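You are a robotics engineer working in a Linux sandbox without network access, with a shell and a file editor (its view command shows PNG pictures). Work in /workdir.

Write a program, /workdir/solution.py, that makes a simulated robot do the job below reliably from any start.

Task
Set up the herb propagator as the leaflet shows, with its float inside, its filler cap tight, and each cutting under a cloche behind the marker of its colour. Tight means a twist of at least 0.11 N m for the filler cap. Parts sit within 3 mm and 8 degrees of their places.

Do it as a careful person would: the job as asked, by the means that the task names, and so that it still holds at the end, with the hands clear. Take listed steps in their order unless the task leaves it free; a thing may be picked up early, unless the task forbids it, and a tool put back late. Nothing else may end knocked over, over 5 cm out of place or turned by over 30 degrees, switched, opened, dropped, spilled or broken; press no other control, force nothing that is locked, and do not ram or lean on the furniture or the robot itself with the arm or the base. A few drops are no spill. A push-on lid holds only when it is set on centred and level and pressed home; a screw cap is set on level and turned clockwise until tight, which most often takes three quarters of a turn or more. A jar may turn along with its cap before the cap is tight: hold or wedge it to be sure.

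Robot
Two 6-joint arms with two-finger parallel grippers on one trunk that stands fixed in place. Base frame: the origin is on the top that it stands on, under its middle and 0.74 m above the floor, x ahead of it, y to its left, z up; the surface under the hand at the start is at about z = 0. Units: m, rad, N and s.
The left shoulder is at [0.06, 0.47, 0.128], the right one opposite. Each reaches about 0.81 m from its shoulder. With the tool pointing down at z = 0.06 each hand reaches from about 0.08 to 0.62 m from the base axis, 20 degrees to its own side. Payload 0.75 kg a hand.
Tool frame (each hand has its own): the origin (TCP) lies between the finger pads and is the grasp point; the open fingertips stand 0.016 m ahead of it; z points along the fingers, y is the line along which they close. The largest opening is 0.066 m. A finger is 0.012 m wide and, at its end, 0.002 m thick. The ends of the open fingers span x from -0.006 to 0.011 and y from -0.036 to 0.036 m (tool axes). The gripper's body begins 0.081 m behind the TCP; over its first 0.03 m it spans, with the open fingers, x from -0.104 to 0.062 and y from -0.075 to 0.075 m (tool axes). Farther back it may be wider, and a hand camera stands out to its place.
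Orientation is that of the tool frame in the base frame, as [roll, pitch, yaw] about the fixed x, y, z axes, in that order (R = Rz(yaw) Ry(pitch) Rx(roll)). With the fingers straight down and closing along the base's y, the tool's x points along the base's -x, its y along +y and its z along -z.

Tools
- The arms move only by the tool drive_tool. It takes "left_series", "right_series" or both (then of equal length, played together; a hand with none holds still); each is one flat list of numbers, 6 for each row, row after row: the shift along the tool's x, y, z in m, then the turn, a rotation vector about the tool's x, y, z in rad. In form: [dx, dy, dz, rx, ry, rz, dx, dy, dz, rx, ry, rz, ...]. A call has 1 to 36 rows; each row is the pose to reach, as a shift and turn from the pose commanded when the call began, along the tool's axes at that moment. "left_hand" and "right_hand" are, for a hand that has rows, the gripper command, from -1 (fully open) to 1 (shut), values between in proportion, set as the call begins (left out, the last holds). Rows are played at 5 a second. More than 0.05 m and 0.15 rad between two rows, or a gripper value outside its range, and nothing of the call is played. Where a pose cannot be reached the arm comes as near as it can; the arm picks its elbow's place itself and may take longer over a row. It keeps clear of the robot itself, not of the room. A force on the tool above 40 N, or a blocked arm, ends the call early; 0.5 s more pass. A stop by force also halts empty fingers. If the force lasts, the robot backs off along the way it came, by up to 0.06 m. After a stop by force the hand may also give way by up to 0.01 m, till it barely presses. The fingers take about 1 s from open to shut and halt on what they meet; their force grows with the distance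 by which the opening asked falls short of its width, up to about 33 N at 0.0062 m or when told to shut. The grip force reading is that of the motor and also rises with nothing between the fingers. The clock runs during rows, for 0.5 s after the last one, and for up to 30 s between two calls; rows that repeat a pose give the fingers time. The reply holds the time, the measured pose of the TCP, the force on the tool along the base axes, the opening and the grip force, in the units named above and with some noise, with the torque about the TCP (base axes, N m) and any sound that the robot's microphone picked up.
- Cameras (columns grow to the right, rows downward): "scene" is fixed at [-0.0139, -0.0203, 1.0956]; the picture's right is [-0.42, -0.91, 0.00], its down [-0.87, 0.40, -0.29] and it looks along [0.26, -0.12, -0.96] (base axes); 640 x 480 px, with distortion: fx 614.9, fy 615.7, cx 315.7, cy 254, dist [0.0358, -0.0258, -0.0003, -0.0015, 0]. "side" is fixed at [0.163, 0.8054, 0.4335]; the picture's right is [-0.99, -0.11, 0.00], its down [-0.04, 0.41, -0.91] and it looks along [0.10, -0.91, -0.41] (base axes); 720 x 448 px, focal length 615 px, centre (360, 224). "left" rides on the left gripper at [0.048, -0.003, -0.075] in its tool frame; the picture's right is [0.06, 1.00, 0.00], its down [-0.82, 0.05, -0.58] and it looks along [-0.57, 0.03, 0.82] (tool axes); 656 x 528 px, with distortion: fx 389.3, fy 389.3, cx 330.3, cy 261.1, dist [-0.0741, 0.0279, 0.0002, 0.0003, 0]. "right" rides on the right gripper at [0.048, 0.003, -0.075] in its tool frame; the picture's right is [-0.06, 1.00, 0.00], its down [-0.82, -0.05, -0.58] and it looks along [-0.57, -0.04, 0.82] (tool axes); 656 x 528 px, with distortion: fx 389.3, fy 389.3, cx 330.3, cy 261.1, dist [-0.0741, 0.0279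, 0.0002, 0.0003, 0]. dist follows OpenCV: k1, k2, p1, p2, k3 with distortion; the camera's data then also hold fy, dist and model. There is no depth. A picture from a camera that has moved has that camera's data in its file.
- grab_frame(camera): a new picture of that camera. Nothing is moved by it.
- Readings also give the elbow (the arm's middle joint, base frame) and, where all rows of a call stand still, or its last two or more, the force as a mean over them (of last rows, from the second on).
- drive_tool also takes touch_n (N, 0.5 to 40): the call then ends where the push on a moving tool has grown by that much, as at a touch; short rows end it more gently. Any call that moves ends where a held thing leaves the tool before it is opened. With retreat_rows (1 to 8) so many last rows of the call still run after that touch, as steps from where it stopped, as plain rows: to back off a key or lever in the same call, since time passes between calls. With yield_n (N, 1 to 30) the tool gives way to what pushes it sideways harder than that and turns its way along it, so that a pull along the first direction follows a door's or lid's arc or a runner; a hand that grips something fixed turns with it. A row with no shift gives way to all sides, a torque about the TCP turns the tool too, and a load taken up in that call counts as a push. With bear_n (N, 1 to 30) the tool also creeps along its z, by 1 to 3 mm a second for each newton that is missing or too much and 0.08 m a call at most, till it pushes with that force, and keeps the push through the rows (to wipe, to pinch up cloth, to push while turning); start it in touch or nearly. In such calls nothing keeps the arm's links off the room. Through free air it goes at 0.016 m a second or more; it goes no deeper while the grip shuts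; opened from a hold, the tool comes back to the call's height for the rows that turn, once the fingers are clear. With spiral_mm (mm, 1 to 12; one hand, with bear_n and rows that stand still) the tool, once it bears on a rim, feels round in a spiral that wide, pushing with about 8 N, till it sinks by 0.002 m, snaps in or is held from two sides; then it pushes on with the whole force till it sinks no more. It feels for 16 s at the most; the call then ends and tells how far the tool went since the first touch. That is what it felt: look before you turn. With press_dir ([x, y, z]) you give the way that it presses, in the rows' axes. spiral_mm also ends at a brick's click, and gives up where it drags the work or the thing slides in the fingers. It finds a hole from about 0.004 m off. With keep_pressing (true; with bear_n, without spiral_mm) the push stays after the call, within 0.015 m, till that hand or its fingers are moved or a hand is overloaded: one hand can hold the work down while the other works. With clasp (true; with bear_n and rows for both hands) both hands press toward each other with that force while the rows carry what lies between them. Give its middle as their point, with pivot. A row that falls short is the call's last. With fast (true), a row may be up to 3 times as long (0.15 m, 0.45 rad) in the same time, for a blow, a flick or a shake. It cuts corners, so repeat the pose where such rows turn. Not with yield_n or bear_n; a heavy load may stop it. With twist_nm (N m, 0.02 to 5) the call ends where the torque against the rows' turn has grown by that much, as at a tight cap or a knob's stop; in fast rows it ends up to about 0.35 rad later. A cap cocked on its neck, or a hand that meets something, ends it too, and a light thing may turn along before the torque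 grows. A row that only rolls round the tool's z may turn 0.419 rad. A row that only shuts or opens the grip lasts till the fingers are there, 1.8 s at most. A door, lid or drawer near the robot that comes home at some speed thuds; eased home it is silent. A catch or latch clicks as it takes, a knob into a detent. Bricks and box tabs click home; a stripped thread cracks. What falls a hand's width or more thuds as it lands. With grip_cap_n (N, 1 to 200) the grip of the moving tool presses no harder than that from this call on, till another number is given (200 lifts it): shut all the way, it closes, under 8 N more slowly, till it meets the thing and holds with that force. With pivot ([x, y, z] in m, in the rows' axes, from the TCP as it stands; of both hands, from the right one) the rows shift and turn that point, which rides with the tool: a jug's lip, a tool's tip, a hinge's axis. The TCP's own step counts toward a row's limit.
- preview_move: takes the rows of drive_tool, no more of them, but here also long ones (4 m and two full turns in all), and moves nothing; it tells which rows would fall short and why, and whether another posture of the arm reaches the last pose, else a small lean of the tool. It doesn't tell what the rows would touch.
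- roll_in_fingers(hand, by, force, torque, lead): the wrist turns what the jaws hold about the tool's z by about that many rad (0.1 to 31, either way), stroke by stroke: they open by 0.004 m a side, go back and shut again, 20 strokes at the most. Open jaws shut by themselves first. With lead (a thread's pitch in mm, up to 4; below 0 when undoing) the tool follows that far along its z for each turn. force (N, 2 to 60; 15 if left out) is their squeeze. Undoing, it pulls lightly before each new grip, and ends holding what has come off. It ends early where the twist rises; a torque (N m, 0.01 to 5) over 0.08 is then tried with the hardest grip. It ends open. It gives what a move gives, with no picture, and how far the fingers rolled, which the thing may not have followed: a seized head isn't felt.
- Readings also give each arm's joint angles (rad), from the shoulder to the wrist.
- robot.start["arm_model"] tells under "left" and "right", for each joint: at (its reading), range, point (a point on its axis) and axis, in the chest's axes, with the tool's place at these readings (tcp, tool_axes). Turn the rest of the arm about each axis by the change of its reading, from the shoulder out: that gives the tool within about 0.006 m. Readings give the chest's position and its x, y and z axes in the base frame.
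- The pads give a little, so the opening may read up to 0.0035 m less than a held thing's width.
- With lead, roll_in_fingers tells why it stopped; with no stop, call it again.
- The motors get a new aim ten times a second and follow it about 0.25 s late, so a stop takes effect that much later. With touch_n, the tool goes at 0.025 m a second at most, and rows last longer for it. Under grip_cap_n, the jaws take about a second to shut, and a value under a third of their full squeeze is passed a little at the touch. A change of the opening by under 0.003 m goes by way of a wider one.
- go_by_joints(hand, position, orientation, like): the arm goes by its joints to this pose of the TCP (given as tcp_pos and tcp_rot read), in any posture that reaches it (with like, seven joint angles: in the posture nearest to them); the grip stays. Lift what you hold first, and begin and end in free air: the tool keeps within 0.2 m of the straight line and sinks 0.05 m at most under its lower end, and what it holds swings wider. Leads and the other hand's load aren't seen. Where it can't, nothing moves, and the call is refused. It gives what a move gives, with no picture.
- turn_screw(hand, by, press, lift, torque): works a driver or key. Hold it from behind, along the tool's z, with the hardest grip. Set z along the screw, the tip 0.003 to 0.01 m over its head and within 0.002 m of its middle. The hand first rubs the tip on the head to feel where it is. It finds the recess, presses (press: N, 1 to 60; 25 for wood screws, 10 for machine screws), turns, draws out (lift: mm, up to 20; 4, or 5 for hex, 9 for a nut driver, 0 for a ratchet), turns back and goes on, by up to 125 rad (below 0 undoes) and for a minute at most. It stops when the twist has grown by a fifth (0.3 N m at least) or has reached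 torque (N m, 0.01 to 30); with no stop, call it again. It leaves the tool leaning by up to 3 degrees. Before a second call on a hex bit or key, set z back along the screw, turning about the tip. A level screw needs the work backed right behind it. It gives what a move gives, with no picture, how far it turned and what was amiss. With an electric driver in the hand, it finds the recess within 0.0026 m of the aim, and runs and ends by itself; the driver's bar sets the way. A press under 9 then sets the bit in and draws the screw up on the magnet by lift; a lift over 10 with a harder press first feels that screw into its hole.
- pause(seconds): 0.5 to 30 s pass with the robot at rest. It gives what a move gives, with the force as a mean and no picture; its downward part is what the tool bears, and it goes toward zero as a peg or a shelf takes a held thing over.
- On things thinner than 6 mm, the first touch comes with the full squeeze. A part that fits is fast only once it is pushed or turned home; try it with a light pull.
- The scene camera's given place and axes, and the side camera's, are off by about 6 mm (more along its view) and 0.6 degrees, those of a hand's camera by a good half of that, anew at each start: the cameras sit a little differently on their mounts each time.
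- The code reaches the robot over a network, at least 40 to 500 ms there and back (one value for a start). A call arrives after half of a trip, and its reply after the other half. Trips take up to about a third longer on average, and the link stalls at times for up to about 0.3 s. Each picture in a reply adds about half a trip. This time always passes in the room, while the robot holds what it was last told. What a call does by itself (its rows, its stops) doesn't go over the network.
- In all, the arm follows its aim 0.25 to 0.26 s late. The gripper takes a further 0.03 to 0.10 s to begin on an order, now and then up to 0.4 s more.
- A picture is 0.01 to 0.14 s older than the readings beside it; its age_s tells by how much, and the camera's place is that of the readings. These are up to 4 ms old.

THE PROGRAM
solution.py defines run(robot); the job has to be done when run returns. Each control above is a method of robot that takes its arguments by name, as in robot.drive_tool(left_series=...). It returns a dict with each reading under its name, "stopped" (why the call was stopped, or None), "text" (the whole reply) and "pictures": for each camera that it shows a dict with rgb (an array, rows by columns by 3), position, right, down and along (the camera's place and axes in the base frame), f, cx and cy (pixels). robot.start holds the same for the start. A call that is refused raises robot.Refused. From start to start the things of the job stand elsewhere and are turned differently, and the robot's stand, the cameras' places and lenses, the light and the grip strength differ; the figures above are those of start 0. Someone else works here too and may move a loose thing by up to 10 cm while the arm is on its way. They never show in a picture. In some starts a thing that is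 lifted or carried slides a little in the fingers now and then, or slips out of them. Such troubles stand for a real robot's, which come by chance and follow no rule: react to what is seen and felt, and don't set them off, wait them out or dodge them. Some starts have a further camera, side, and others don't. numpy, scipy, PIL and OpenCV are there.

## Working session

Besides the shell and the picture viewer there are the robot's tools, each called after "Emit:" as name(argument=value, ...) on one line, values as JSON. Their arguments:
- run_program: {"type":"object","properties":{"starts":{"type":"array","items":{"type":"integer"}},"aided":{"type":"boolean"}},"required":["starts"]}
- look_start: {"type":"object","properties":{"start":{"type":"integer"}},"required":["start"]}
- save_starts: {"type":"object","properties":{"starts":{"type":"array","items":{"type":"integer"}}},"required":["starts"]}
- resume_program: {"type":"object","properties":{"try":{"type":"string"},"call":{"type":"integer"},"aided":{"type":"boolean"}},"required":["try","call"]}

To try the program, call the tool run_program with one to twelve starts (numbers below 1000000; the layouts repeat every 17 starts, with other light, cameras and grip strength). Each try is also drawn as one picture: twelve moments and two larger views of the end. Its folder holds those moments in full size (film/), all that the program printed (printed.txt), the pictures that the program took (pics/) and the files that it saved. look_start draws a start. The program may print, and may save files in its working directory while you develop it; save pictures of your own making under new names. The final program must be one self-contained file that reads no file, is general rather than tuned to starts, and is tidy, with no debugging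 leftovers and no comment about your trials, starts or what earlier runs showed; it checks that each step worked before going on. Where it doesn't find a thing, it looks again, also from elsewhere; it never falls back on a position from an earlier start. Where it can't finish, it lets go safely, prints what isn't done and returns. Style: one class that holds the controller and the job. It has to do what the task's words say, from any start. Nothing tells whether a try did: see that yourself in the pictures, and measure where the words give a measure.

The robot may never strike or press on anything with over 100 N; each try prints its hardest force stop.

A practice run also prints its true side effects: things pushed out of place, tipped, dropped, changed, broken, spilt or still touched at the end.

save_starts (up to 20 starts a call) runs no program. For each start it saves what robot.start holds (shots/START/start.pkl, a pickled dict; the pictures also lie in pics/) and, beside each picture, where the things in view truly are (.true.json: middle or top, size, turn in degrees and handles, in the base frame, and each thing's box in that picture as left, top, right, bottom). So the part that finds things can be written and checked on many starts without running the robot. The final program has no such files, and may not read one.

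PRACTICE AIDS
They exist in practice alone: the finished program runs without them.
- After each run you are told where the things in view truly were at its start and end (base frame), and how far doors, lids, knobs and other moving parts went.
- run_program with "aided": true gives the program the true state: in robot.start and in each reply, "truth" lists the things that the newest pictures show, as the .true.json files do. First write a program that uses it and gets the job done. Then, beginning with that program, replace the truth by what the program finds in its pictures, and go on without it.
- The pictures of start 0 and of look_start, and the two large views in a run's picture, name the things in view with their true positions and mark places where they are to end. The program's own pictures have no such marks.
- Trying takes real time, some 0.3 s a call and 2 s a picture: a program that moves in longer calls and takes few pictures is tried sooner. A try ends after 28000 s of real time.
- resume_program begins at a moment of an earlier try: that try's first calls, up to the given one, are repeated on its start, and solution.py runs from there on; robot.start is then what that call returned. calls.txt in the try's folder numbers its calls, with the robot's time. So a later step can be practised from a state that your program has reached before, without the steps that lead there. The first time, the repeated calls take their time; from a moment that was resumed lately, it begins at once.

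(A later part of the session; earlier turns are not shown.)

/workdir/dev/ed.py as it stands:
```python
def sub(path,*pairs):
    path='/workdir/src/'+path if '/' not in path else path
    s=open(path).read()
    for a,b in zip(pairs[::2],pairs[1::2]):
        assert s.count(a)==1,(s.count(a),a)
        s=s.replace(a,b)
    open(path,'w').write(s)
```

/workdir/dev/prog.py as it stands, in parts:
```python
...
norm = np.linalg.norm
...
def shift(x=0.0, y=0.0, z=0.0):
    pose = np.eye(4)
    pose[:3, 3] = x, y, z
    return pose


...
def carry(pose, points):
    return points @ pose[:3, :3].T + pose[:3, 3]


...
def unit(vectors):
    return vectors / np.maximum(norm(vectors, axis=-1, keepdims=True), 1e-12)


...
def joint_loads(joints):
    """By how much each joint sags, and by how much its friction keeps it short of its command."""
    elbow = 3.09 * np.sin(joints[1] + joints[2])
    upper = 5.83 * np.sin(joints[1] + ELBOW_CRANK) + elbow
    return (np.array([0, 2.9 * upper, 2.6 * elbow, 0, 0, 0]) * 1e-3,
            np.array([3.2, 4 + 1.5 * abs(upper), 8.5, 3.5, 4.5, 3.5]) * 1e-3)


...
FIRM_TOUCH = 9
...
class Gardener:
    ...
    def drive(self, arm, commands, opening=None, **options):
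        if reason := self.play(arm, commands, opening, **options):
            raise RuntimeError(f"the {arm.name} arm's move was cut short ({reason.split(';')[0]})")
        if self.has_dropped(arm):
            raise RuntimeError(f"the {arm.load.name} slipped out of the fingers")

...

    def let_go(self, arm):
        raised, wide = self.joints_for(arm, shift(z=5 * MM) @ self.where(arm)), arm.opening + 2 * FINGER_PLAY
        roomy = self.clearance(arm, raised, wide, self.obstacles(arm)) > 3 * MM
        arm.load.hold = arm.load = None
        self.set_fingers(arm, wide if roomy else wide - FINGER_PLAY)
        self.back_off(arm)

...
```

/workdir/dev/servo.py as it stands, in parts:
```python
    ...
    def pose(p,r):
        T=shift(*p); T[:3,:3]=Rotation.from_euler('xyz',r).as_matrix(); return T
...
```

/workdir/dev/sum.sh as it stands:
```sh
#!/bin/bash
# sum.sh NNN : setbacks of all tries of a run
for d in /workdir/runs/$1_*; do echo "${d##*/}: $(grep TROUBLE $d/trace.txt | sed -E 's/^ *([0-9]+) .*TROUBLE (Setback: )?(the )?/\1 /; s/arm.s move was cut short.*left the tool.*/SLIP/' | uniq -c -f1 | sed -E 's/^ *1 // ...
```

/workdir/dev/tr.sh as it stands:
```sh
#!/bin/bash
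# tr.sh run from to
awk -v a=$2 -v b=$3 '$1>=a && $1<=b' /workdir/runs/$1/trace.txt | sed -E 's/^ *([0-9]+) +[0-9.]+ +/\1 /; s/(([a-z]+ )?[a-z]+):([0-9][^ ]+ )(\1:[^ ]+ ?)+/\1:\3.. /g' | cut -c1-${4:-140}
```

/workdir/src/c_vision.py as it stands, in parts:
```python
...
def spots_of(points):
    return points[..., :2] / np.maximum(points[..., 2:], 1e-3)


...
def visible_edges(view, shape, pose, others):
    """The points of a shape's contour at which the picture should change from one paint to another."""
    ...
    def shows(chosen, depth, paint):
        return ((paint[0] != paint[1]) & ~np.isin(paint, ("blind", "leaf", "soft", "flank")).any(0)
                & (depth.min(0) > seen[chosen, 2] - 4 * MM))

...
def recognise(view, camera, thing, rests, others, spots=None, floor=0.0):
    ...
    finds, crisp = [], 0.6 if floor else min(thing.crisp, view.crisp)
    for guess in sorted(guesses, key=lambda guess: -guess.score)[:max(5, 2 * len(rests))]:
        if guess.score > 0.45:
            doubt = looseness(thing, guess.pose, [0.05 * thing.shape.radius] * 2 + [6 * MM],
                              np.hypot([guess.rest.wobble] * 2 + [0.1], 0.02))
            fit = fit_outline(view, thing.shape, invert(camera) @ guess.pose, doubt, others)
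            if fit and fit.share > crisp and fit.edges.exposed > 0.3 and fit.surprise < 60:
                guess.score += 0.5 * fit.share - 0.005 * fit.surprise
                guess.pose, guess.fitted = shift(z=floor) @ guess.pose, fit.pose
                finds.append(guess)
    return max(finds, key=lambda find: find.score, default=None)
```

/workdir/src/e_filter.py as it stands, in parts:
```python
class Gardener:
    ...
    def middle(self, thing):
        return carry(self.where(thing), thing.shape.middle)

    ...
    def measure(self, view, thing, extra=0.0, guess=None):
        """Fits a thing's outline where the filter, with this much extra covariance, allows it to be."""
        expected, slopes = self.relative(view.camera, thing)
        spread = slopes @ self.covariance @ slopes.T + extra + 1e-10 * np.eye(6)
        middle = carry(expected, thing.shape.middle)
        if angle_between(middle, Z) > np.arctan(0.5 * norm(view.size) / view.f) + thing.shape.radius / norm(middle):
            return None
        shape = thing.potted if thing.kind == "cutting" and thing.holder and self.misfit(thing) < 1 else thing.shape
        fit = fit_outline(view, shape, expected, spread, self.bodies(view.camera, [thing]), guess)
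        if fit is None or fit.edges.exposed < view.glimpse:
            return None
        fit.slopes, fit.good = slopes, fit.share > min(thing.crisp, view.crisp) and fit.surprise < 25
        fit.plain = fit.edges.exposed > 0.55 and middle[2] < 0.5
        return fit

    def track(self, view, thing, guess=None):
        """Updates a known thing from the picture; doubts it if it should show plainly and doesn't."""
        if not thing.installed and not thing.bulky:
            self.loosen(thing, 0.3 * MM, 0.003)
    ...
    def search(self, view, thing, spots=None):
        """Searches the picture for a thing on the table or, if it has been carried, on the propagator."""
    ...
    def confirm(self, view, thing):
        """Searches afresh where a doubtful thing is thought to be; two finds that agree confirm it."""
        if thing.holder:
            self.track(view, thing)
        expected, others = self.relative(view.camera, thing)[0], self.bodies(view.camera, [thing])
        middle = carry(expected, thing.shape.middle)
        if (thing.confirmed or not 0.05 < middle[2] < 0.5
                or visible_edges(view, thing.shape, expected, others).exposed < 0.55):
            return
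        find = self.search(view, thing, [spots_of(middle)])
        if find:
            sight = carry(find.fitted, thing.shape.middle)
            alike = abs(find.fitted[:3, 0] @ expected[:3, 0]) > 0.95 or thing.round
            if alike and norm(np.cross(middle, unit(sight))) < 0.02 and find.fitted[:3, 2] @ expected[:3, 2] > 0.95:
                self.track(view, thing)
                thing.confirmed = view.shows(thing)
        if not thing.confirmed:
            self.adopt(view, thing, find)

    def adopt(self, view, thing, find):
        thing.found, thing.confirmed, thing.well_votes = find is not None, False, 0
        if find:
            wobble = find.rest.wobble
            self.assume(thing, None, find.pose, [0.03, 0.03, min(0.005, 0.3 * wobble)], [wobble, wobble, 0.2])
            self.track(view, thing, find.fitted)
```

```bash
cd /workdir/dev; python - <<'EOF'
from ed import sub
sub('e_filter.py','''        middle = carry(expected, thing.shape.middle)
        if (thing.confirmed or not 0.05 < middle[2] < 0.5
                or visible_edges(view, thing.shape, expected, others).exposed < 0.55):
            return
        find = self.search(view, thing, [spots_of(middle)])
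        if find:
            sight = carry(find.fitted, thing.shape.middle)
            alike = abs(find.fitted[:3, 0] @ expected[:3, 0]) > 0.95 or thing.round
            if alike and norm(np.cross(middle, unit(sight))) < 0.02 and find.fitted[:3, 2] @ expected[:3, 2] > 0.95:
                self.track(view, thing)
                thing.confirmed = view.shows(thing)
        if not thing.confirmed:
            self.adopt(view, thing, find)
''','''        middle, exposed = carry(expected, thing.shape.middle), visible_edges(view, thing.shape, expected, others).exposed
        if thing.confirmed or not 0.05 < middle[2] < 0.5 or exposed < (0.35 if thing is view.subject else 0.55):
            return
        fit, find = self.measure(view, thing), self.search(view, thing, [spots_of(middle)])
        borne_out = fit and fit.share > max(0.85, find.fit.share + 0.08 if find else 0)
        if find:
            cosines = np.diag(find.fit.pose[:3, :3].T @ expected[:3, :3])
            apart = norm(np.cross(middle, unit(carry(find.fit.pose, thing.shape.middle))))
            borne_out = borne_out or apart < 0.02 and cosines[2] > 0.95 and (thing.round or abs(cosines[0]) > 0.95)
        if borne_out:
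            self.track(view, thing)
            thing.confirmed = view.shows(thing)
        if not thing.confirmed and exposed > 0.55:
            self.adopt(view, thing, find)
''','''thought to be; two finds that agree confirm it."""''','''thought to be; it is confirmed if nothing fits better."""''',
'self.track(view, thing, find.fitted)','self.track(view, thing, find.fit.pose)')
sub('c_vision.py','guess.pose, guess.fitted = shift(z=floor) @ guess.pose, fit.pose','guess.pose, guess.fit = shift(z=floor) @ guess.pose, fit')
sub('h_job.py','''    def let_go(self, arm):
''','''    def let_go(self, arm):
        """Opens the fingers, taking the pressure off first so that they drag nothing along."""
        if arm.force[2] > FIRM_TOUCH / 2:
            self.drive(arm, [arm.joints - joint_loads(arm.joints)[0]])
''')
EOF
cd ..; ./build.sh; python dev/lint.py; grep -n fitted dev/prog.py | head -3; dev/tr.sh 045_start181 48 55 150;  dev/tr.sh 045_start181 73 92 150 | tail -9; cat src/d_reach.py | sed -n 18,72p
```

```text
unused function run
unused function __init__
long 1160
3:Every part has a shape model whose outline is fitted to the pictures. One Kalman filter keeps the
718:    """The covariance that blur, glare and flaws of the model leave in a fitted pose."""
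48 step l z93.6 miss [-0.2 0.2 -0.2] 0.4 F [0.9 0.9 1.9] w17.9 g0
49 step l z89.4 miss [-0.2 -1.2 -0.4] 0.2 F [2.0 0.3 1.4] w17.5 g0
50 step l z85.1 miss [2.0 -0.3 -0.3] 0.5 F [2.9 0.6 2.4] w17.7 g0
50 advance left 0.6
51 fingers 0.0 -> 6.8 g20
52 step l z85.9 miss [-1.2 -0.1 -1.1] 0.2 F [0.2 -0.8 -3.2] w6.8 g20
53 step l z92.2 miss [0.1 -0.1 0.1] 0.1 F [-0.4 -0.7 -1.8] w6.8 g21
54 ! drive_tool stopped in row 2 (left hand): the held thing left the tool; the commanded pose is now the measured one [] 
55 ! go_by_joints stopped (left hand): the held thing left the tool; the commanded pose is now the measured one [] 
83 step l z83.8 miss [0.8 0.1 -0.2] 0.1 F [0.4 0.2 1.7] w17.3 g0
84 step l z82.4 miss [0.6 0.3 -0.7] 0.2 F [2.9 0.7 -1.6] w17.3 g0
84 advance left 0.0
85 fingers 0.0 -> 6.9 g19
86 step l z85.4 miss [0.3 0.2 -0.6] 0.1 F [-0.2 0.2 -2.4] w6.9 g19
87 step l z91.0 miss [0.1 0.1 0.0] 0.3 F [-0.8 -0.1 -1.6] w6.9 g20
88 step l z112.2 miss [0.6 0.1 -0.7] 0.2 F [0.1 0.6 -2.6] w6.9 g19
89 look#21 left  float:0.73/s0/e0.66 chg[-0.3 -0.1 0.0] tilt0.3 ERR[0.1 3.6 -2.5]0
91 travel l [290 5 132] w6.9
@functools.cache
def fingers(tenths_of_mm):
    return shape_of([solid for sign in (1, -1) for solid in finger_solids(tenths_of_mm * MM / 20, sign)])


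def distance_to(solids, points):
    """The least distance from convex solids to the points, as far as it is under 5 cm."""
    least = 0.05
    for solid in solids:
        near = points[((points > solid.hull.min(0) - least) & (points < solid.hull.max(0) + least)).all(1)]
        least = (near @ solid.planes[:, :3].T + solid.planes[:, 3]).max(1).min(initial=least)
    return least


def kinship(tool, other):
    """How alike two grasps are, from 0 to 1."""
    return (ramp(norm(tool[:3, 3] - other[:3, 3]), 0.03, 0.01) * ramp(abs(tool[:3, 1] @ other[:3, 1]), 0.7, 1)
            * ramp(tool[:3, 2] @ other[:3, 2], 0.7, 1))


def hold_pose(grip_, lean):
    """The pose of a tool that pinches along the x axis, seen from the part's foot under the grip."""
    height = np.clip(grip_.floor + grip_.bite * np.cos(lean) + 8 * abs(np.sin(lean)), grip_.at[2], grip_.top)
    return (shift(z=height * MM) @ turn("z", -np.pi / 2) @ turn("y", np.pi + lean)
            @ shift(-grip_.across * MM, 0, (grip_.bite - FINGERTIP) * MM))


def edge_on(thing, eye):
    """How nearly a point in a marker's frame sees it edge-on, from where it is hard to measure."""
    return ramp(abs(unit(eye - thing.shape.middle)[1]), 0.4, 0.1) if thing.kind == "marker" else 0


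def holds_of(thing, pose):
    """The ways to pinch a thing at a pose from above; the hold that it is in already is judged with some grace."""
    spins = np.arange(0, 360, 15) * DEG + np.arctan2(pose[2, 1], pose[2, 0])
    ways = []
    for number, grip_ in enumerate(thing.grips):
        bearings = spins if thing.round else np.array([grip_.closing, grip_.closing + 180]) * DEG
        ways += [(number, lean, shift(*np.multiply(grip_.at[:2], MM)), hold_pose(grip_, lean * DEG), bearings)
                 for lean in grip_.leans]
    if thing.hold:
        tool = invert(thing.pose)
        bearings = spins - np.arctan2(tool[1, 1], tool[0, 1]) if thing.round else [0]
        ways.append((thing.hold.key[0], "held", np.eye(4), tool, bearings))
    for number, lean, foot, tool, bearings in ways:
        grace, steepest = lean == "held", 0.75 if thing.round or not thing.grips[number].final else 0.3
        for index, bearing in enumerate(bearings):
            turned = foot @ turn("z", bearing) @ tool
            _, slope, rise, _ = pose[2] @ turned
            if abs(slope) < steepest and rise < (-0.4 if grace else -0.49):
                yield Record(key=(number, lean, 0 if thing.round else index), grip=thing.grips[number],
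                             cost=thing.grips[number].cost + edge_on(thing, carry(turned, HAND_CAMERA)),
                             bearing=bearing, pose=turned, grace=grace)
```

Emit:
run_program(starts=[175,154,157,159,161,162,163,166,167,169], aided=true)

```text
start 175: the program ran to its end; ended at 1634 s after 1008 calls; force stops 0; side effects: none; picture: runs/046_start175/film.png
truly, at the start (base frame, m): stoneware trough middle [0.199, 0.042, 0.031], turned 47.0 degrees; level float middle [0.229, 0.407, 0.048], turned -89.0 degrees; pot deck middle [0.406, 0.326, 0.034], turned -89.0 degrees; net pot middle [0.534, -0.386, 0.021], turned -135.0 degrees; basil cutting middle [0.335, -0.32, 0.047], turned -90.0 degrees; basil marker middle [0.245, -0.24, 0.034], turned -90.0 degrees; cloche middle [0.276, 0.332, 0.051], turned -108.0 degrees; net pot middle [0.114, -0.189, 0.024], turned 43.0 degrees; sage cutting middle [0.335, -0.16, 0.047], turned -90.0 degrees; sage marker middle [0.245, -0.315, 0.034], turned -90.0 degrees; cloche middle [0.222, 0.242, 0.051], turned -89.0 degrees; net pot middle [0.527, -0.282, 0.021], turned 50.0 degrees; oregano cutting middle [0.266, -0.257, 0.026], turned -43.0 degrees; oregano marker middle [0.245, -0.165, 0.034], turned -90.0 degrees; cloche middle [0.31, 0.249, 0.051], turned -89.0 degrees; filler cap middle [0.289, 0.408, 0.016], turned -89.0 degrees
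truly, at the end (base frame, m): stoneware trough middle [0.2, 0.04, 0.031], turned 47.0 degrees; level float middle [0.247, 0.046, 0.046], turned -130.0 degrees; pot deck middle [0.2, 0.041, 0.072], turned 47.0 degrees; net pot middle [0.185, 0.054, 0.056], turned 172.0 degrees; basil cutting middle [0.134, -0.002, 0.091], turned -41.0 degrees; basil marker middle [0.178, -0.041, 0.094], turned 47.0 degrees; cloche middle [0.236, 0.11, 0.111], turned -132.0 degrees; net pot middle [0.134, -0.001, 0.056], turned 91.0 degrees; sage cutting middle [0.186, 0.054, 0.091], turned 59.0 degrees; sage marker middle [0.228, 0.014, 0.094], turned 47.0 degrees; cloche middle [0.135, -0.001, 0.111], turned -119.0 degrees; net pot middle [0.237, 0.109, 0.056], turned 41.0 degrees; oregano cutting middle [0.237, 0.11, 0.091], turned -134.0 degrees; oregano marker middle [0.28, 0.069, 0.094], turned 46.0 degrees; cloche middle [0.185, 0.054, 0.111], turned -111.0 degrees; filler cap middle [0.199, -0.01, 0.085], turned -74.0 degrees
The propagator is set up.
GRADE all within 2 mm
time 1633 calls 1008 cpu 234

start 154: the program ran to its end; ended at 1219 s after 821 calls; force stops 0; side effects: none; picture: runs/046_start154/film.png
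truly, at the start (base frame, m): stoneware trough middle [0.205, -0.01, 0.031], turned 10.0 degrees; level float middle [0.162, 0.342, 0.048], turned -86.0 degrees; pot deck middle [0.342, 0.268, 0.034], turned -86.0 degrees; net pot middle [0.51, -0.354, 0.024], turned -78.0 degrees; basil cutting middle [0.263, -0.347, 0.047], turned -96.0 degrees; basil marker middle [0.182, -0.258, 0.034], turned -96.0 degrees; cloche middle [0.197, 0.271, 0.051], turned -86.0 degrees; net pot middle [0.224, -0.467, 0.024], turned -137.0 degrees; sage cutting middle [0.28, -0.188, 0.047], turned -96.0 degrees; sage marker middle [0.174, -0.333, 0.034], turned -96.0 degrees; cloche middle [0.163, 0.176, 0.051], turned -86.0 degrees; net pot middle [0.418, -0.479, 0.024], turned -137.0 degrees; oregano cutting middle [0.271, -0.268, 0.047], turned -96.0 degrees; oregano marker middle [0.19, -0.184, 0.034], turned -96.0 degrees; cloche middle [0.25, 0.187, 0.051], turned -86.0 degrees; filler cap middle [0.222, 0.345, 0.016], turned -86.0 degrees
truly, at the end (base frame, m): stoneware trough middle [0.205, -0.014, 0.031], turned 11.0 degrees; level float middle [0.249, -0.036, 0.046], turned -105.0 degrees; pot deck middle [0.205, -0.015, 0.072], turned 12.0 degrees; net pot middle [0.273, 0.019, 0.056], turned -124.0 degrees; basil cutting middle [0.129, -0.011, 0.091], turned -59.0 degrees; basil marker middle [0.139, -0.068, 0.094], turned 12.0 degrees; cloche middle [0.128, -0.011, 0.111], turned -121.0 degrees; net pot middle [0.201, 0.004, 0.056], turned -72.0 degrees; sage cutting middle [0.201, 0.004, 0.091], turned -98.0 degrees; sage marker middle [0.213, -0.053, 0.094], turned 11.0 degrees; cloche middle [0.202, 0.004, 0.111], turned -82.0 degrees; net pot middle [0.128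, -0.011, 0.056], turned -23.0 degrees; oregano cutting middle [0.274, 0.02, 0.091], turned -79.0 degrees; oregano marker middle [0.287, -0.039, 0.094], turned 12.0 degrees; cloche middle [0.273, 0.019, 0.111], turned -104.0 degrees; filler cap middle [0.175, -0.055, 0.085], turned -24.0 degrees
The propagator is set up.
GRADE all within 2 mm
time 1219 calls 821 cpu 174

start 157: the program ran to its end; ended at 1235 s after 864 calls; force stops 0; side effects: none; picture: runs/046_start157/film.png
truly, at the start (base frame, m): stoneware trough middle [0.257, -0.008, 0.031], turned 176.0 degrees; level float middle [0.176, 0.367, 0.048], turned -90.0 degrees; pot deck middle [0.352, 0.283, 0.034], turned -90.0 degrees; net pot middle [0.412, -0.28, 0.032], turned 119.0 degrees; basil cutting middle [0.285, -0.37, 0.047], turned -90.0 degrees; basil marker middle [0.195, -0.29, 0.034], turned -90.0 degrees; cloche middle [0.207, 0.294, 0.051], turned -90.0 degrees; net pot middle [0.058, -0.303, 0.024], turned 90.0 degrees; sage cutting middle [0.285, -0.21, 0.047], turned -90.0 degrees; sage marker middle [0.195, -0.365, 0.034], turned -90.0 degrees; cloche middle [0.167, 0.202, 0.051], turned -90.0 degrees; net pot middle [0.32, -0.136, 0.024], turned 100.0 degrees; oregano cutting middle [0.3, -0.299, 0.047], turned 14.0 degrees; oregano marker middle [0.195, -0.215, 0.034], turned -90.0 degrees; cloche middle [0.255, 0.207, 0.051], turned -90.0 degrees; filler cap middle [0.236, 0.367, 0.016], turned -90.0 degrees
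truly, at the end (base frame, m): stoneware trough middle [0.257, -0.008, 0.031], turned 176.0 degrees; level float middle [0.222, 0.025, 0.046], turned -113.0 degrees; pot deck middle [0.258, -0.009, 0.072], turned 176.0 degrees; net pot middle [0.331, -0.033, 0.056], turned -161.0 degrees; basil cutting middle [0.331, -0.033, 0.091], turned -43.0 degrees; basil marker middle [0.336, 0.025, 0.094], turned 176.0 degrees; cloche middle [0.257, -0.029, 0.111], turned -107.0 degrees; net pot middle [0.256, -0.029, 0.056], turned 42.0 degrees; sage cutting middle [0.256, -0.028, 0.091], turned -99.0 degrees; sage marker middle [0.262, 0.031, 0.094], turned 176.0 degrees; cloche middle [0.181, -0.021, 0.111], turned -97.0 degrees; net pot middle [0.181, -0.022, 0.056], turned 63.0 degrees; oregano cutting middle [0.181, -0.023, 0.091], turned 42.0 degrees; oregano marker middle [0.186, 0.036, 0.094], turned 176.0 degrees; cloche middle [0.331, -0.033, 0.111], turned -94.0 degrees; filler cap middle [0.298, 0.022, 0.085], turned -4.0 degrees
The propagator is set up.
GRADE all within 2 mm
time 1234 calls 864 cpu 127

start 159: the program ran to its end; ended at 1259 s after 904 calls; force stops 0; side effects: none; picture: runs/046_start159/film.png
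truly, at the start (base frame, m): stoneware trough middle [0.261, 0.05, 0.031], turned 112.0 degrees; level float middle [0.221, 0.418, 0.048], turned -89.0 degrees; pot deck middle [0.398, 0.335, 0.034], turned -89.0 degrees; net pot middle [0.2, -0.438, 0.024], turned 113.0 degrees; basil cutting middle [0.335, -0.32, 0.047], turned -90.0 degrees; basil marker middle [0.245, -0.24, 0.034], turned -90.0 degrees; cloche middle [0.252, 0.345, 0.051], turned -89.0 degrees; net pot middle [0.549, -0.253, 0.024], turned -29.0 degrees; sage cutting middle [0.335, -0.16, 0.047], turned -90.0 degrees; sage marker middle [0.245, -0.315, 0.034], turned -90.0 degrees; cloche middle [0.214, 0.252, 0.051], turned -89.0 degrees; net pot middle [0.42, -0.231, 0.032], turned -149.0 degrees; oregano cutting middle [0.335, -0.239, 0.047], turned -90.0 degrees; oregano marker middle [0.245, -0.165, 0.034], turned -90.0 degrees; cloche middle [0.302, 0.259, 0.051], turned -89.0 degrees; filler cap middle [0.281, 0.419, 0.016], turned -89.0 degrees
truly, at the end (base frame, m): stoneware trough middle [0.261, 0.05, 0.031], turned 112.0 degrees; level float middle [0.274, 0.096, 0.046], turned -127.0 degrees; pot deck middle [0.261, 0.05, 0.072], turned 113.0 degrees; net pot middle [0.214, 0.112, 0.056], turned -72.0 degrees; basil cutting middle [0.272, -0.027, 0.091], turned -77.0 degrees; basil marker middle [0.326, -0.004, 0.094], turned 113.0 degrees; cloche middle [0.215, 0.111, 0.111], turned -119.0 degrees; net pot middle [0.243, 0.042, 0.056], turned 107.0 degrees; sage cutting middle [0.244, 0.043, 0.091], turned -180.0 degrees; sage marker middle [0.298, 0.066, 0.094], turned 113.0 degrees; cloche middle [0.243, 0.043, 0.111], turned -110.0 degrees; net pot middle [0.272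, -0.026, 0.056], turned -117.0 degrees; oregano cutting middle [0.215, 0.112, 0.091], turned 156.0 degrees; oregano marker middle [0.269, 0.134, 0.094], turned 113.0 degrees; cloche middle [0.272, -0.026, 0.111], turned -117.0 degrees; filler cap middle [0.306, 0.029, 0.085], turned -46.0 degrees
The propagator is set up.
GRADE all within 2 mm
time 1258 calls 904 cpu 137

start 161: the program ran to its end; ended at 1095 s after 866 calls; force stops 0; side effects: none; picture: runs/046_start161/film.png
truly, at the start (base frame, m): stoneware trough middle [0.286, 0.008, 0.031], turned -92.0 degrees; level float middle [0.185, 0.365, 0.048], turned -90.0 degrees; pot deck middle [0.36, 0.28, 0.034], turned -90.0 degrees; net pot middle [0.276, -0.508, 0.024], turned -53.0 degrees; basil cutting middle [0.367, -0.304, 0.026], turned -116.0 degrees; basil marker middle [0.195, -0.29, 0.034], turned -90.0 degrees; cloche middle [0.215, 0.292, 0.051], turned -90.0 degrees; net pot middle [0.177, -0.035, 0.024], turned 7.0 degrees; sage cutting middle [0.285, -0.21, 0.047], turned -90.0 degrees; sage marker middle [0.195, -0.365, 0.034], turned -90.0 degrees; cloche middle [0.175, 0.2, 0.051], turned -90.0 degrees; net pot middle [0.512, -0.294, 0.024], turned -68.0 degrees; oregano cutting middle [0.285, -0.289, 0.047], turned -89.0 degrees; oregano marker middle [0.195, -0.215, 0.034], turned -90.0 degrees; cloche middle [0.263, 0.205, 0.051], turned -90.0 degrees; filler cap middle [0.245, 0.365, 0.016], turned -90.0 degrees
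truly, at the end (base frame, m): stoneware trough middle [0.287, 0.007, 0.031], turned -92.0 degrees; level float middle [0.257, -0.03, 0.046], turned -109.0 degrees; pot deck middle [0.286, 0.006, 0.072], turned -92.0 degrees; net pot middle [0.305, 0.005, 0.056], turned 83.0 degrees; basil cutting middle [0.307, 0.079, 0.091], turned 39.0 degrees; basil marker middle [0.249, 0.082, 0.094], turned -91.0 degrees; cloche middle [0.306, 0.006, 0.111], turned -114.0 degrees; net pot middle [0.308, 0.08, 0.056], turned 8.0 degrees; sage cutting middle [0.305, 0.004, 0.091], turned -77.0 degrees; sage marker middle [0.246, 0.007, 0.094], turned -92.0 degrees; cloche middle [0.303, -0.07, 0.111], turned -127.0 degrees; net pot middle [0.303, -0.07, 0.056], turned -22.0 degrees; oregano cutting middle [0.302, -0.07, 0.091], turned -76.0 degrees; oregano marker middle [0.246, -0.068, 0.094], turned -92.0 degrees; cloche middle [0.308, 0.08, 0.111], turned -88.0 degrees; filler cap middle [0.254, 0.044, 0.085], turned 171.0 degrees
The propagator is set up.
GRADE yellow marker 2.6/6
time 1094 calls 866 cpu 196

start 162: the program ran to its end; ended at 1261 s after 911 calls; force stops 0; side effects: none; picture: runs/046_start162/film.png
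truly, at the start (base frame, m): stoneware trough middle [0.237, -0.038, 0.031], turned -14.0 degrees; level float middle [0.226, 0.325, 0.048], turned -90.0 degrees; pot deck middle [0.401, 0.24, 0.034], turned -90.0 degrees; net pot middle [0.589, -0.307, 0.024], turned 0.0 degrees; basil cutting middle [0.308, -0.378, 0.047], turned -122.0 degrees; basil marker middle [0.229, -0.282, 0.034], turned -97.0 degrees; cloche middle [0.256, 0.252, 0.051], turned -90.0 degrees; net pot middle [0.186, -0.252, 0.032], turned -95.0 degrees; sage cutting middle [0.328, -0.214, 0.047], turned -97.0 degrees; sage marker middle [0.22, -0.357, 0.034], turned -97.0 degrees; cloche middle [0.216, 0.16, 0.051], turned -90.0 degrees; net pot middle [0.508, -0.352, 0.024], turned -146.0 degrees; oregano cutting middle [0.318, -0.293, 0.047], turned -97.0 degrees; oregano marker middle [0.238, -0.208, 0.034], turned -97.0 degrees; cloche middle [0.304, 0.165, 0.051], turned -90.0 degrees; filler cap middle [0.297, 0.326, 0.016], turned -144.0 degrees
truly, at the end (base frame, m): stoneware trough middle [0.237, -0.038, 0.031], turned -14.0 degrees; level float middle [0.266, -0.077, 0.046], turned -116.0 degrees; pot deck middle [0.237, -0.039, 0.072], turned -14.0 degrees; net pot middle [0.315, -0.039, 0.056], turned 26.0 degrees; basil cutting middle [0.168, -0.003, 0.091], turned -60.0 degrees; basil marker middle [0.155, -0.06, 0.094], turned -14.0 degrees; cloche middle [0.315, -0.039, 0.111], turned -101.0 degrees; net pot middle [0.241, -0.021, 0.056], turned -62.0 degrees; sage cutting middle [0.241, -0.021, 0.091], turned -112.0 degrees; sage marker middle [0.227, -0.08, 0.094], turned -14.0 degrees; cloche middle [0.168, -0.003, 0.111], turned -100.0 degrees; net pot middle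 [0.169, -0.003, 0.056], turned -75.0 degrees; oregano cutting middle [0.315, -0.039, 0.091], turned -88.0 degrees; oregano marker middle [0.3, -0.095, 0.094], turned -14.0 degrees; cloche middle [0.242, -0.02, 0.111], turned -99.0 degrees; filler cap middle [0.193, -0.063, 0.085], turned -121.0 degrees
The propagator is set up.
GRADE blue marker 2.2/6
time 1260 calls 911 cpu 253

start 163: the program ran to its end; ended at 1162 s after 947 calls; force stops 0; side effects: none; picture: runs/046_start163/film.png
truly, at the start (base frame, m): stoneware trough middle [0.276, 0.022, 0.031], turned 177.0 degrees; level float middle [0.163, 0.347, 0.048], turned -84.0 degrees; pot deck middle [0.346, 0.28, 0.034], turned -84.0 degrees; net pot middle [0.2, -0.096, 0.024], turned 99.0 degrees; basil cutting middle [0.285, -0.37, 0.047], turned -90.0 degrees; basil marker middle [0.195, -0.29, 0.034], turned -90.0 degrees; cloche middle [0.2, 0.277, 0.051], turned -84.0 degrees; net pot middle [0.366, -0.101, 0.024], turned -42.0 degrees; sage cutting middle [0.285, -0.21, 0.047], turned -90.0 degrees; sage marker middle [0.195, -0.365, 0.034], turned -90.0 degrees; cloche middle [0.17, 0.182, 0.051], turned -84.0 degrees; net pot middle [0.088, -0.308, 0.021], turned -105.0 degrees; oregano cutting middle [0.285, -0.29, 0.047], turned -90.0 degrees; oregano marker middle [0.195, -0.215, 0.034], turned -90.0 degrees; cloche middle [0.257, 0.195, 0.051], turned -84.0 degrees; filler cap middle [0.223, 0.353, 0.016], turned -84.0 degrees
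truly, at the end (base frame, m): stoneware trough middle [0.276, 0.022, 0.031], turned 177.0 degrees; level float middle [0.241, 0.053, 0.046], turned -89.0 degrees; pot deck middle [0.276, 0.021, 0.072], turned 177.0 degrees; net pot middle [0.35, -0.003, 0.056], turned 143.0 degrees; basil cutting middle [0.349, -0.002, 0.091], turned -99.0 degrees; basil marker middle [0.353, 0.056, 0.094], turned 177.0 degrees; cloche middle [0.349, -0.002, 0.111], turned -97.0 degrees; net pot middle [0.276, 0.002, 0.056], turned -81.0 degrees; sage cutting middle [0.276, 0.001, 0.091], turned -70.0 degrees; sage marker middle [0.279, 0.061, 0.094], turned 177.0 degrees; cloche middle [0.2, 0.005, 0.111], turned -85.0 degrees; net pot middle [0.201, 0.006, 0.056], turned 64.0 degrees; oregano cutting middle [0.201, 0.006, 0.091], turned -87.0 degrees; oregano marker middle [0.204, 0.065, 0.094], turned 177.0 degrees; cloche middle [0.275, 0.002, 0.111], turned -108.0 degrees; filler cap middle [0.316, 0.053, 0.085], turned 161.0 degrees
The propagator is set up.
GRADE all within 2 mm
time 1162 calls 947 cpu 133

start 166: the program ran to its end; ended at 1000 s after 823 calls; force stops 0; side effects: none; picture: runs/046_start166/film.png
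truly, at the start (base frame, m): stoneware trough middle [0.217, 0.078, 0.031], turned 167.0 degrees; level float middle [0.235, 0.415, 0.048], turned -90.0 degrees; pot deck middle [0.41, 0.33, 0.034], turned -90.0 degrees; net pot middle [0.395, -0.416, 0.024], turned 101.0 degrees; basil cutting middle [0.335, -0.32, 0.047], turned -90.0 degrees; basil marker middle [0.245, -0.24, 0.034], turned -90.0 degrees; cloche middle [0.265, 0.342, 0.051], turned -90.0 degrees; net pot middle [0.441, -0.044, 0.021], turned -141.0 degrees; sage cutting middle [0.335, -0.16, 0.047], turned -90.0 degrees; sage marker middle [0.245, -0.315, 0.034], turned -90.0 degrees; cloche middle [0.225, 0.25, 0.051], turned -90.0 degrees; net pot middle [0.485, -0.418, 0.021], turned 15.0 degrees; oregano cutting middle [0.335, -0.24, 0.047], turned -90.0 degrees; oregano marker middle [0.245, -0.165, 0.034], turned -90.0 degrees; cloche middle [0.313, 0.255, 0.051], turned -90.0 degrees; filler cap middle [0.295, 0.415, 0.016], turned -90.0 degrees
truly, at the end (base frame, m): stoneware trough middle [0.217, 0.078, 0.031], turned 167.0 degrees; level float middle [0.188, 0.116, 0.046], turned -136.0 degrees; pot deck middle [0.217, 0.079, 0.072], turned 167.0 degrees; net pot middle [0.286, 0.043, 0.056], turned 163.0 degrees; basil cutting middle [0.287, 0.043, 0.091], turned -38.0 degrees; basil marker middle [0.3, 0.101, 0.094], turned 166.0 degrees; cloche middle [0.138, 0.078, 0.111], turned -134.0 degrees; net pot middle [0.139, 0.078, 0.056], turned 150.0 degrees; sage cutting middle [0.213, 0.061, 0.091], turned -113.0 degrees; sage marker middle [0.225, 0.117, 0.094], turned 167.0 degrees; cloche middle [0.286, 0.043, 0.111], turned -93.0 degrees; net pot middle [0.213, 0.06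, 0.056], turned 125.0 degrees; oregano cutting middle [0.138, 0.079, 0.091], turned -71.0 degrees; oregano marker middle [0.153, 0.135, 0.094], turned 166.0 degrees; cloche middle [0.213, 0.06, 0.111], turned -115.0 degrees; filler cap middle [0.261, 0.103, 0.085], turned 176.0 degrees
The propagator is set up.
GRADE yellow cutting 2.3/0
time 1000 calls 823 cpu 125

start 167: the program ran to its end; ended at 1172 s after 890 calls; force stops 0; side effects: none; picture: runs/046_start167/film.png
truly, at the start (base frame, m): stoneware trough middle [0.181, 0.048, 0.031], turned 92.0 degrees; level float middle [0.22, 0.41, 0.048], turned -88.0 degrees; pot deck middle [0.397, 0.33, 0.034], turned -88.0 degrees; net pot middle [0.562, -0.326, 0.024], turned -71.0 degrees; basil cutting middle [0.326, -0.308, 0.047], turned -92.0 degrees; basil marker middle [0.239, -0.224, 0.034], turned -92.0 degrees; cloche middle [0.252, 0.337, 0.051], turned -88.0 degrees; net pot middle [0.115, -0.235, 0.024], turned 40.0 degrees; sage cutting middle [0.332, -0.148, 0.047], turned -92.0 degrees; sage marker middle [0.237, -0.299, 0.034], turned -92.0 degrees; cloche middle [0.215, 0.244, 0.051], turned -88.0 degrees; net pot middle [0.438, -0.256, 0.032], turned 163.0 degrees; oregano cutting middle [0.329, -0.227, 0.047], turned -92.0 degrees; oregano marker middle [0.242, -0.15, 0.034], turned -92.0 degrees; cloche middle [0.302, 0.252, 0.051], turned -88.0 degrees; filler cap middle [0.298, 0.403, 0.016], turned -11.0 degrees
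truly, at the end (base frame, m): stoneware trough middle [0.181, 0.047, 0.031], turned 91.0 degrees; level float middle [0.211, 0.086, 0.046], turned -136.0 degrees; pot deck middle [0.18, 0.047, 0.072], turned 92.0 degrees; net pot middle [0.159, 0.121, 0.056], turned -36.0 degrees; basil cutting middle [0.163, -0.028, 0.091], turned -48.0 degrees; basil marker middle [0.221, -0.026, 0.094], turned 92.0 degrees; cloche middle [0.159, 0.121, 0.111], turned -127.0 degrees; net pot middle [0.164, -0.028, 0.056], turned 5.0 degrees; sage cutting middle [0.161, 0.047, 0.091], turned -51.0 degrees; sage marker middle [0.221, 0.049, 0.094], turned 92.0 degrees; cloche middle [0.164, -0.029, 0.111], turned -107.0 degrees; net pot middle [0.161, 0.048, 0.056], turned -100.0 degrees; oregano cutting middle [0.159, 0.12, 0.091], turned 32.0 degrees; oregano marker middle [0.218, 0.123, 0.094], turned 91.0 degrees; cloche middle [0.161, 0.049, 0.111], turned -121.0 degrees; filler cap middle [0.215, 0.011, 0.085], turned 48.0 degrees
The propagator is set up.
GRADE cloche 2.7/0
time 1172 calls 890 cpu 169

start 169: the program ran to its end; ended at 1237 s after 928 calls; force stops 0; side effects: none; picture: runs/046_start169/film.png
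truly, at the start (base frame, m): stoneware trough middle [0.265, 0.021, 0.031], turned -165.0 degrees; level float middle [0.23, 0.411, 0.048], turned -91.0 degrees; pot deck middle [0.404, 0.322, 0.034], turned -91.0 degrees; net pot middle [0.448, -0.156, 0.032], turned 98.0 degrees; basil cutting middle [0.335, -0.32, 0.047], turned -90.0 degrees; basil marker middle [0.245, -0.24, 0.034], turned -90.0 degrees; cloche middle [0.259, 0.337, 0.051], turned -91.0 degrees; net pot middle [0.142, -0.287, 0.021], turned -94.0 degrees; sage cutting middle [0.335, -0.16, 0.047], turned -90.0 degrees; sage marker middle [0.245, -0.315, 0.034], turned -90.0 degrees; cloche middle [0.217, 0.246, 0.051], turned -91.0 degrees; net pot middle [0.534, -0.238, 0.021], turned 46.0 degrees; oregano cutting middle [0.335, -0.239, 0.047], turned -90.0 degrees; oregano marker middle [0.245, -0.165, 0.034], turned -90.0 degrees; cloche middle [0.305, 0.249, 0.051], turned -91.0 degrees; filler cap middle [0.29, 0.41, 0.016], turned -91.0 degrees
truly, at the end (base frame, m): stoneware trough middle [0.267, 0.018, 0.031], turned -166.0 degrees; level float middle [0.224, 0.039, 0.046], turned -134.0 degrees; pot deck middle [0.266, 0.019, 0.072], turned -166.0 degrees; net pot middle [0.343, 0.018, 0.056], turned 159.0 degrees; basil cutting middle [0.342, 0.018, 0.091], turned -6.0 degrees; basil marker middle [0.33, 0.074, 0.094], turned -166.0 degrees; cloche middle [0.198, -0.017, 0.111], turned -137.0 degrees; net pot middle [0.271, 0.001, 0.056], turned 157.0 degrees; sage cutting middle [0.271, 0.0, 0.091], turned 7.0 degrees; sage marker middle [0.256, 0.059, 0.094], turned -166.0 degrees; cloche middle [0.27, 0.0, 0.111], turned -100.0 degrees; net pot middle [0.198, -0.017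, 0.056], turned 39.0 degrees; oregano cutting middle [0.198, -0.017, 0.091], turned -61.0 degrees; oregano marker middle [0.184, 0.04, 0.094], turned -166.0 degrees; cloche middle [0.342, 0.018, 0.111], turned -101.0 degrees; filler cap middle [0.294, 0.061, 0.085], turned -7.0 degrees
The propagator is set up.
GRADE red marker 2.2/6
time 1237 calls 928 cpu 237
```

```bash
cd /workdir; cp -r src tmp/src_bak_046; dev/sum.sh 046 60 60; awk '{printf "%s/%s ", $2,$3}' tmp/mem.log; echo; grep -h "VERIFY cloche" runs/046_start167/trace.txt | cut -c1-90; grep -n "check it" -A30 runs/046_start167/trace.txt | grep look | cut -c1-150; python - <<'EOF'
import pickle
L=pickle.load(open('/workdir/runs/046_start167/log.pkl','rb'))
T=L[-1]['r']['truth']; print(T if isinstance(T,dict) and 0 else [x for x in T if x['name'] in('cloche','filler cap')][:4:3])
EOF
```

```text
046_start154: 820 The propagator is set up.|
046_start157: 863 The propagator is set up.|
046_start159: 816 blue marker doesn't go into its place.|903 The propagator is set up.|
046_start161: 142 cap isn't where it was.|822 yellow marker doesn't go into its place.|865 The propagator is set up.|
046_start162: 710 cloche doesn't sit right.|910 The propagator is set up.|
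046_start163: 135 left SLIP|687 cloche doesn't sit right.|946 The propagator is set up.|
046_start166: 822 The propagator is set up.|
046_start167: 889 The propagator is set up.|
046_start169: 510 blue cutting doesn't go into its place.|602 cloche isn't where it was.|927 The propagator is set up.|
046_start175: 350 pot has swung in the fingers.|355 right SLIP|1007 The propagator is set up.|
3562/2.32 2557/4.52 1660/6.81 1727/3.75 1680/1.61 1680/1.41 1671/2.15 1686/2.98 1648/4.17 1616/2.16 1583/1.84 1424/1.70 1795/3.36 2895/1.52 3335/0.53 3329/0.35 3561/0.07 
 582  753.5  VERIFY cloche True [-75.8 18.5 -0.3] rot [0.3 0.1 -108.3]
 646  826.2  VERIFY cloche True [1.5 19.4 -0.3] rot [0.2 0.2 -123.9]
 694  870.8  VERIFY cloche True [74.6 18.4 -0.3] rot [0.3 -0.0 -130.0]
869- 878 1138.4   look#163 left  deck:0.95/s1/e0.14 cloche:0.72/s0/e1.00 chg[-0.3 0.1 -0.1] tilt0.1 ERR[-1.1 -1.0 0.1]0
871- 880 1142.6   look#164 left  deck:0.94/s0/e0.32 cloche:0.72/s0/e0.92 chg[-0.4 0.2 0.0] tilt0.1 ERR[-0.7 -1.4 -0.1]0
873- 882 1146.2   look#165 left  deck:0.93/s0/e0.28 cloche:0.86/s1/e0.87 chg[-0.9 -0.2 0.1] tilt0.0 ERR[0.2 -0.6 -0.0]0
875- 884 1154.8   look#166 left  deck:0.92/s0/e0.14 red marker:0.95/s0/e0.55 chg[-0.1 -0.2 -0.0] tilt3.2 ERR[-0.7 -1.6 0.6]1
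877- 886 1160.4   look#167 left  deck:0.96/s1/e0.27 blue marker:1.00/s0/e0.51 chg[-0.0 -0.4 0.0] tilt1.0 ERR[-0.6 -1.4 0.3]1
879- 888 1166.5   look#168 left  deck:0.98/s0/e0.15 yellow marker:0.98/s0/e0.55 chg[-0.0 -0.4 0.1] tilt0.6 ERR[0.0 -1.4 -0.2]1
[{'name': 'cloche', 'centre': [0.159, 0.121, 0.111], 'size': [0.058, 0.058, 0.086], 'yaw': -127.0, 'tilt': 0, 'foot_top_z': [0.068, 0.154]}, {'name': 'filler cap', 'centre': [0.215, 0.011, 0.085], 'size': [0.03, 0.03, 0.015], 'yaw': 48.0, 'tilt': 0, 'foot_top_z': [0.077, 0.092]}]
```

```bash
cd /workdir; python - <<'EOF'
import pickle,glob,numpy as np
for d in sorted(glob.glob('runs/04[56]_*')):
    L=pickle.load(open(d+'/log.pkl','rb')); S=[]; tot=0
    for i,e in enumerate(L):
        if 'twist_nm' in e.get('kw',{}):
            a='left' if 'left_series' in e['kw'] else 'right'
            j=lambda r:r[a+'_joint angles'][-1]
            t=abs(j(e['r'])-j(L[i-1]['r'])); tot+=t
            S.append((round(t,2),L[i-1]['r'][a+'_ft_torque'][2],e['r'][a+'_ft_torque'][2],bool(e['r']['stopped'])))
    print(d[-8:],'total %.2f'%tot,'free',np.round(np.median([s[2] for s in S if not s[3]]),2),[s[:3] for s in S if s[3]])
print(e['r']['text'][:0]); print([e['r']['text'] for e in L if 'twist_nm' in e.get('kw',{})][-1][:500])
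EOF
dev/tr.sh 046_start159 795 816 150; dev/tr.sh 046_start161 808 822 150
```

```text
start170 total 12.42 free 0.04 [(2.78, 0.0, -0.12), (0.06, 0.01, -0.18)]
start172 total 12.70 free 0.03 [(2.93, 0.01, -0.16), (0.19, 0.11, -0.16)]
start173 total 12.63 free 0.04 [(2.99, -0.03, -0.19), (0.06, -0.02, -0.17)]
start175 total 12.42 free 0.05 [(2.78, -0.01, -0.15), (0.06, 0.03, -0.18)]
start177 total 12.54 free 0.01 [(2.81, -0.02, -0.1), (0.16, 0.03, -0.18)]
start181 total 12.59 free -0.01 [(2.92, -0.03, -0.15), (0.1, 0.04, -0.21)]
start182 total 12.49 free -0.01 [(2.85, -0.06, -0.11), (0.07, -0.02, -0.2)]
start185 total 12.51 free 0.03 [(2.87, -0.02, -0.2), (0.05, 0.0, -0.23)]
start154 total 12.56 free 0.03 [(2.94, -0.02, -0.16), (0.04, 0.01, -0.2)]
start157 total 12.56 free 0.02 [(2.94, -0.04, -0.12), (0.05, -0.02, -0.16)]
start159 total 12.73 free 0.01 [(3.04, -0.01, -0.12), (0.1, 0.01, -0.17)]
start161 total 12.48 free 0.03 [(2.84, -0.01, -0.14), (0.06, -0.05, -0.22)]
start162 total 12.56 free 0.02 [(2.13, -0.01, -0.07), (0.06, 0.01, -0.2)]
start163 total 12.41 free 0.04 [(2.77, 0.03, -0.16), (0.07, 0.05, -0.19)]
start166 total 12.51 free 0.03 [(2.9, 0.01, -0.19), (0.05, 0.01, -0.18)]
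start167 total 12.37 free 0.05 [(2.73, -0.02, -0.17), (0.07, 0.0, -0.18)]
start169 total 12.52 free 0.01 [(2.87, 0.0, -0.18), (0.07, 0.02, -0.19)]
start175 total 12.46 free 0.04 [(2.82, 0.04, -0.18), (0.07, -0.03, -0.21)]

t: 425.4
left_tcp_pos: [0.1972, -0.0172, 0.0931]
left_tcp_rot: [-3.098, 0.08, -3.014]
left_force: [-0.8, -0.1, 3.1]
left_ft_torque: [0.22, -0.01, -0.21]
left_width: 0.0287
left_grasp_force: 25.7
left_joint angles: [1.325, 0.527, 0.0, 1.262, -0.075, 1.3, 1.47]
left_elbow: [0.1102, 0.2743, 0.3561]
right_tcp_pos: [0.2999, -0.5526, 0.255]
right_tcp_rot: [-3.14, 0.01, 3.138]
right_force: [-0.5, 0.2, 0.0]
right_ft_torque: [-0.01, -0.01, 0.04]
right_width: 0.066
right_grasp_force: 0.0
right_joint angle
795 look#151 right  blue marker:1.00/s1/e0.56 chg[-0.1 0.2 0.4] tilt1.3 ERR[2.0 0.5 0.9]1
796 step r z83.3 miss [-0.2 -0.1 0.4] 0.5 F [-2.0 -1.0 -0.9] w48.1 g0
797 step r z81.0 miss [1.7 0.7 2.0] 0.2 F [1.2 -0.6 0.7] w48.1 g0
798 step r z76.7 miss [-0.7 -0.4 -0.4] 0.1 F [0.7 0.5 0.8] w48.1 g0
799 step r z72.3 miss [-0.3 0.7 0.1] 0.5 F [1.2 0.4 1.4] w48.1 g0
800 step r z67.3 miss [-0.9 -0.5 -0.6] 0.4 F [0.9 0.2 0.2] w48.1 g0
801 step r z63.0 miss [-0.5 -0.1 0.2] 0.1 F [-0.4 0.0 1.0] w48.1 g0
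802 step r z60.7 miss [0.3 -0.5 0.5] 0.2 F [0.7 0.5 0.2] w48.1 g0
802 advance left 0.6
803 fingers 0.0 -> 37.2 g16
804 step r z63.6 miss [-0.7 -0.7 0.9] 0.2 F [0.3 0.2 -2.5] w37.3 g16
805 step r z68.1 miss [0.4 -0.1 0.5] 0.1 F [0.2 -0.4 -2.6] w37.3 g16
806 step r z89.8 miss [1.3 0.9 0.1] 0.1 F [-0.7 -0.2 -2.5] w37.3 g16
807 look#152 right  blue marker:1.00/s0/e1.00 chg[-0.5 0.0 0.3] tilt1.5 ERR[1.9 0.5 0.3]0
808 travel r [294 67 165] w37.3
810 look#153 right  deck:0.97/s1/e0.31 blue marker:0.96/s0/e1.00 chg[0.1 0.1 0.0] tilt0.5 ERR[-0.0 1.4 0.5]-0
811 step r z142.7 miss [0.6 0.8 3.0] 0.3 F [1.3 5.3 0.1] w37.3 g17
812 step r z138.5 miss [0.5 -0.1 -1.2] 0.2 F [2.1 5.5 1.5] w37.3 g16
813 look#154 right  deck:0.97/s1/e0.24 blue marker:1.00/s0/e0.68 chg[0.1 -0.1 0.1] tilt0.0 ERR[-0.4 1.9 0.1]-1
814 step r z138.8 miss [0.3 -0.4 4.7] 0.2 F [-0.7 0.8 -0.1] w37.3 g17
815 step r z137.8 miss [0.4 0.2 3.5] 0.2 F [1.4 4.3 1.2] w37.3 g17
815 advance left 20.6
816 look#155 right  deck:0.97/s1/e0.24 blue marker:1.00/s0/e0.68 chg[-0.0 -0.0 -0.1] tilt0.3 ERR[-0.1 1.2 0.2]-1
816 TROUBLE Setback: the blue marker doesn't go into its place.
816 == SNAP put the red marker in cpu 127
808 step r z64.7 miss [-1.1 -0.4 -0.6] 0.2 F [0.0 -0.3 1.1] w48.3 g0
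809 step r z58.8 miss [1.2 -1.5 -1.6] 0.3 F [-0.2 0.5 1.0] w48.3 g0
809 advance left -0.3
810 fingers 0.0 -> 37.6 g16
811 step r z59.2 miss [0.0 0.2 -1.1] 0.1 F [-0.3 0.5 -3.5] w37.6 g16
812 step r z64.7 miss [-0.3 -0.7 -0.6] 0.2 F [0.8 0.8 -2.2] w37.6 g15
813 step r z87.3 miss [-1.0 0.5 0.0] 0.3 F [0.8 0.9 -2.4] w37.6 g15
814 look#153 right  yellow marker:0.63/s2/e0.69 .. chg[1.4 0.6 -1.1] tilt4.3 ERR[-4.9 -0.8 -1.7]1
815 travel r [240 -68 160] w37.6
817 look#154 right  deck:0.99/s0/e0.22 yellow marker:0.73/s0/e0.99 .. chg[-0.1 0.1 0.2] tilt0.2 ERR[-5.3 -0.9 -2.1]-4
818 step r z138.4 miss [-0.1 -0.2 -1.0] 0.3 F [0.3 0.0 0.8] w37.2 g17
819 look#155 right  deck:0.97/s0/e0.22 yellow marker:0.89/s0/e0.59 chg[-0.1 0.0 0.1] tilt0.2 ERR[-5.1 0.0 -1.3]-4
820 step r z134.1 miss [0.3 0.4 0.3] 0.3 F [0.8 0.3 0.0] w37.2 g16
821 step r z132.0 miss [0.8 0.7 2.5] 0.3 F [0.5 0.4 11.7] w37.2 g16
821 advance left 15.3
822 look#156 right  deck:1.00/s1/e0.21 yellow marker:0.84/s1/e0.61 .. chg[-0.1 -0.1 0.1] tilt0.7 ERR[-5.2 -0.2 -2.5]-5
822 TROUBLE Setback: the yellow marker doesn't go into its place.
822 == SNAP put the yellow marker in cpu 181
```

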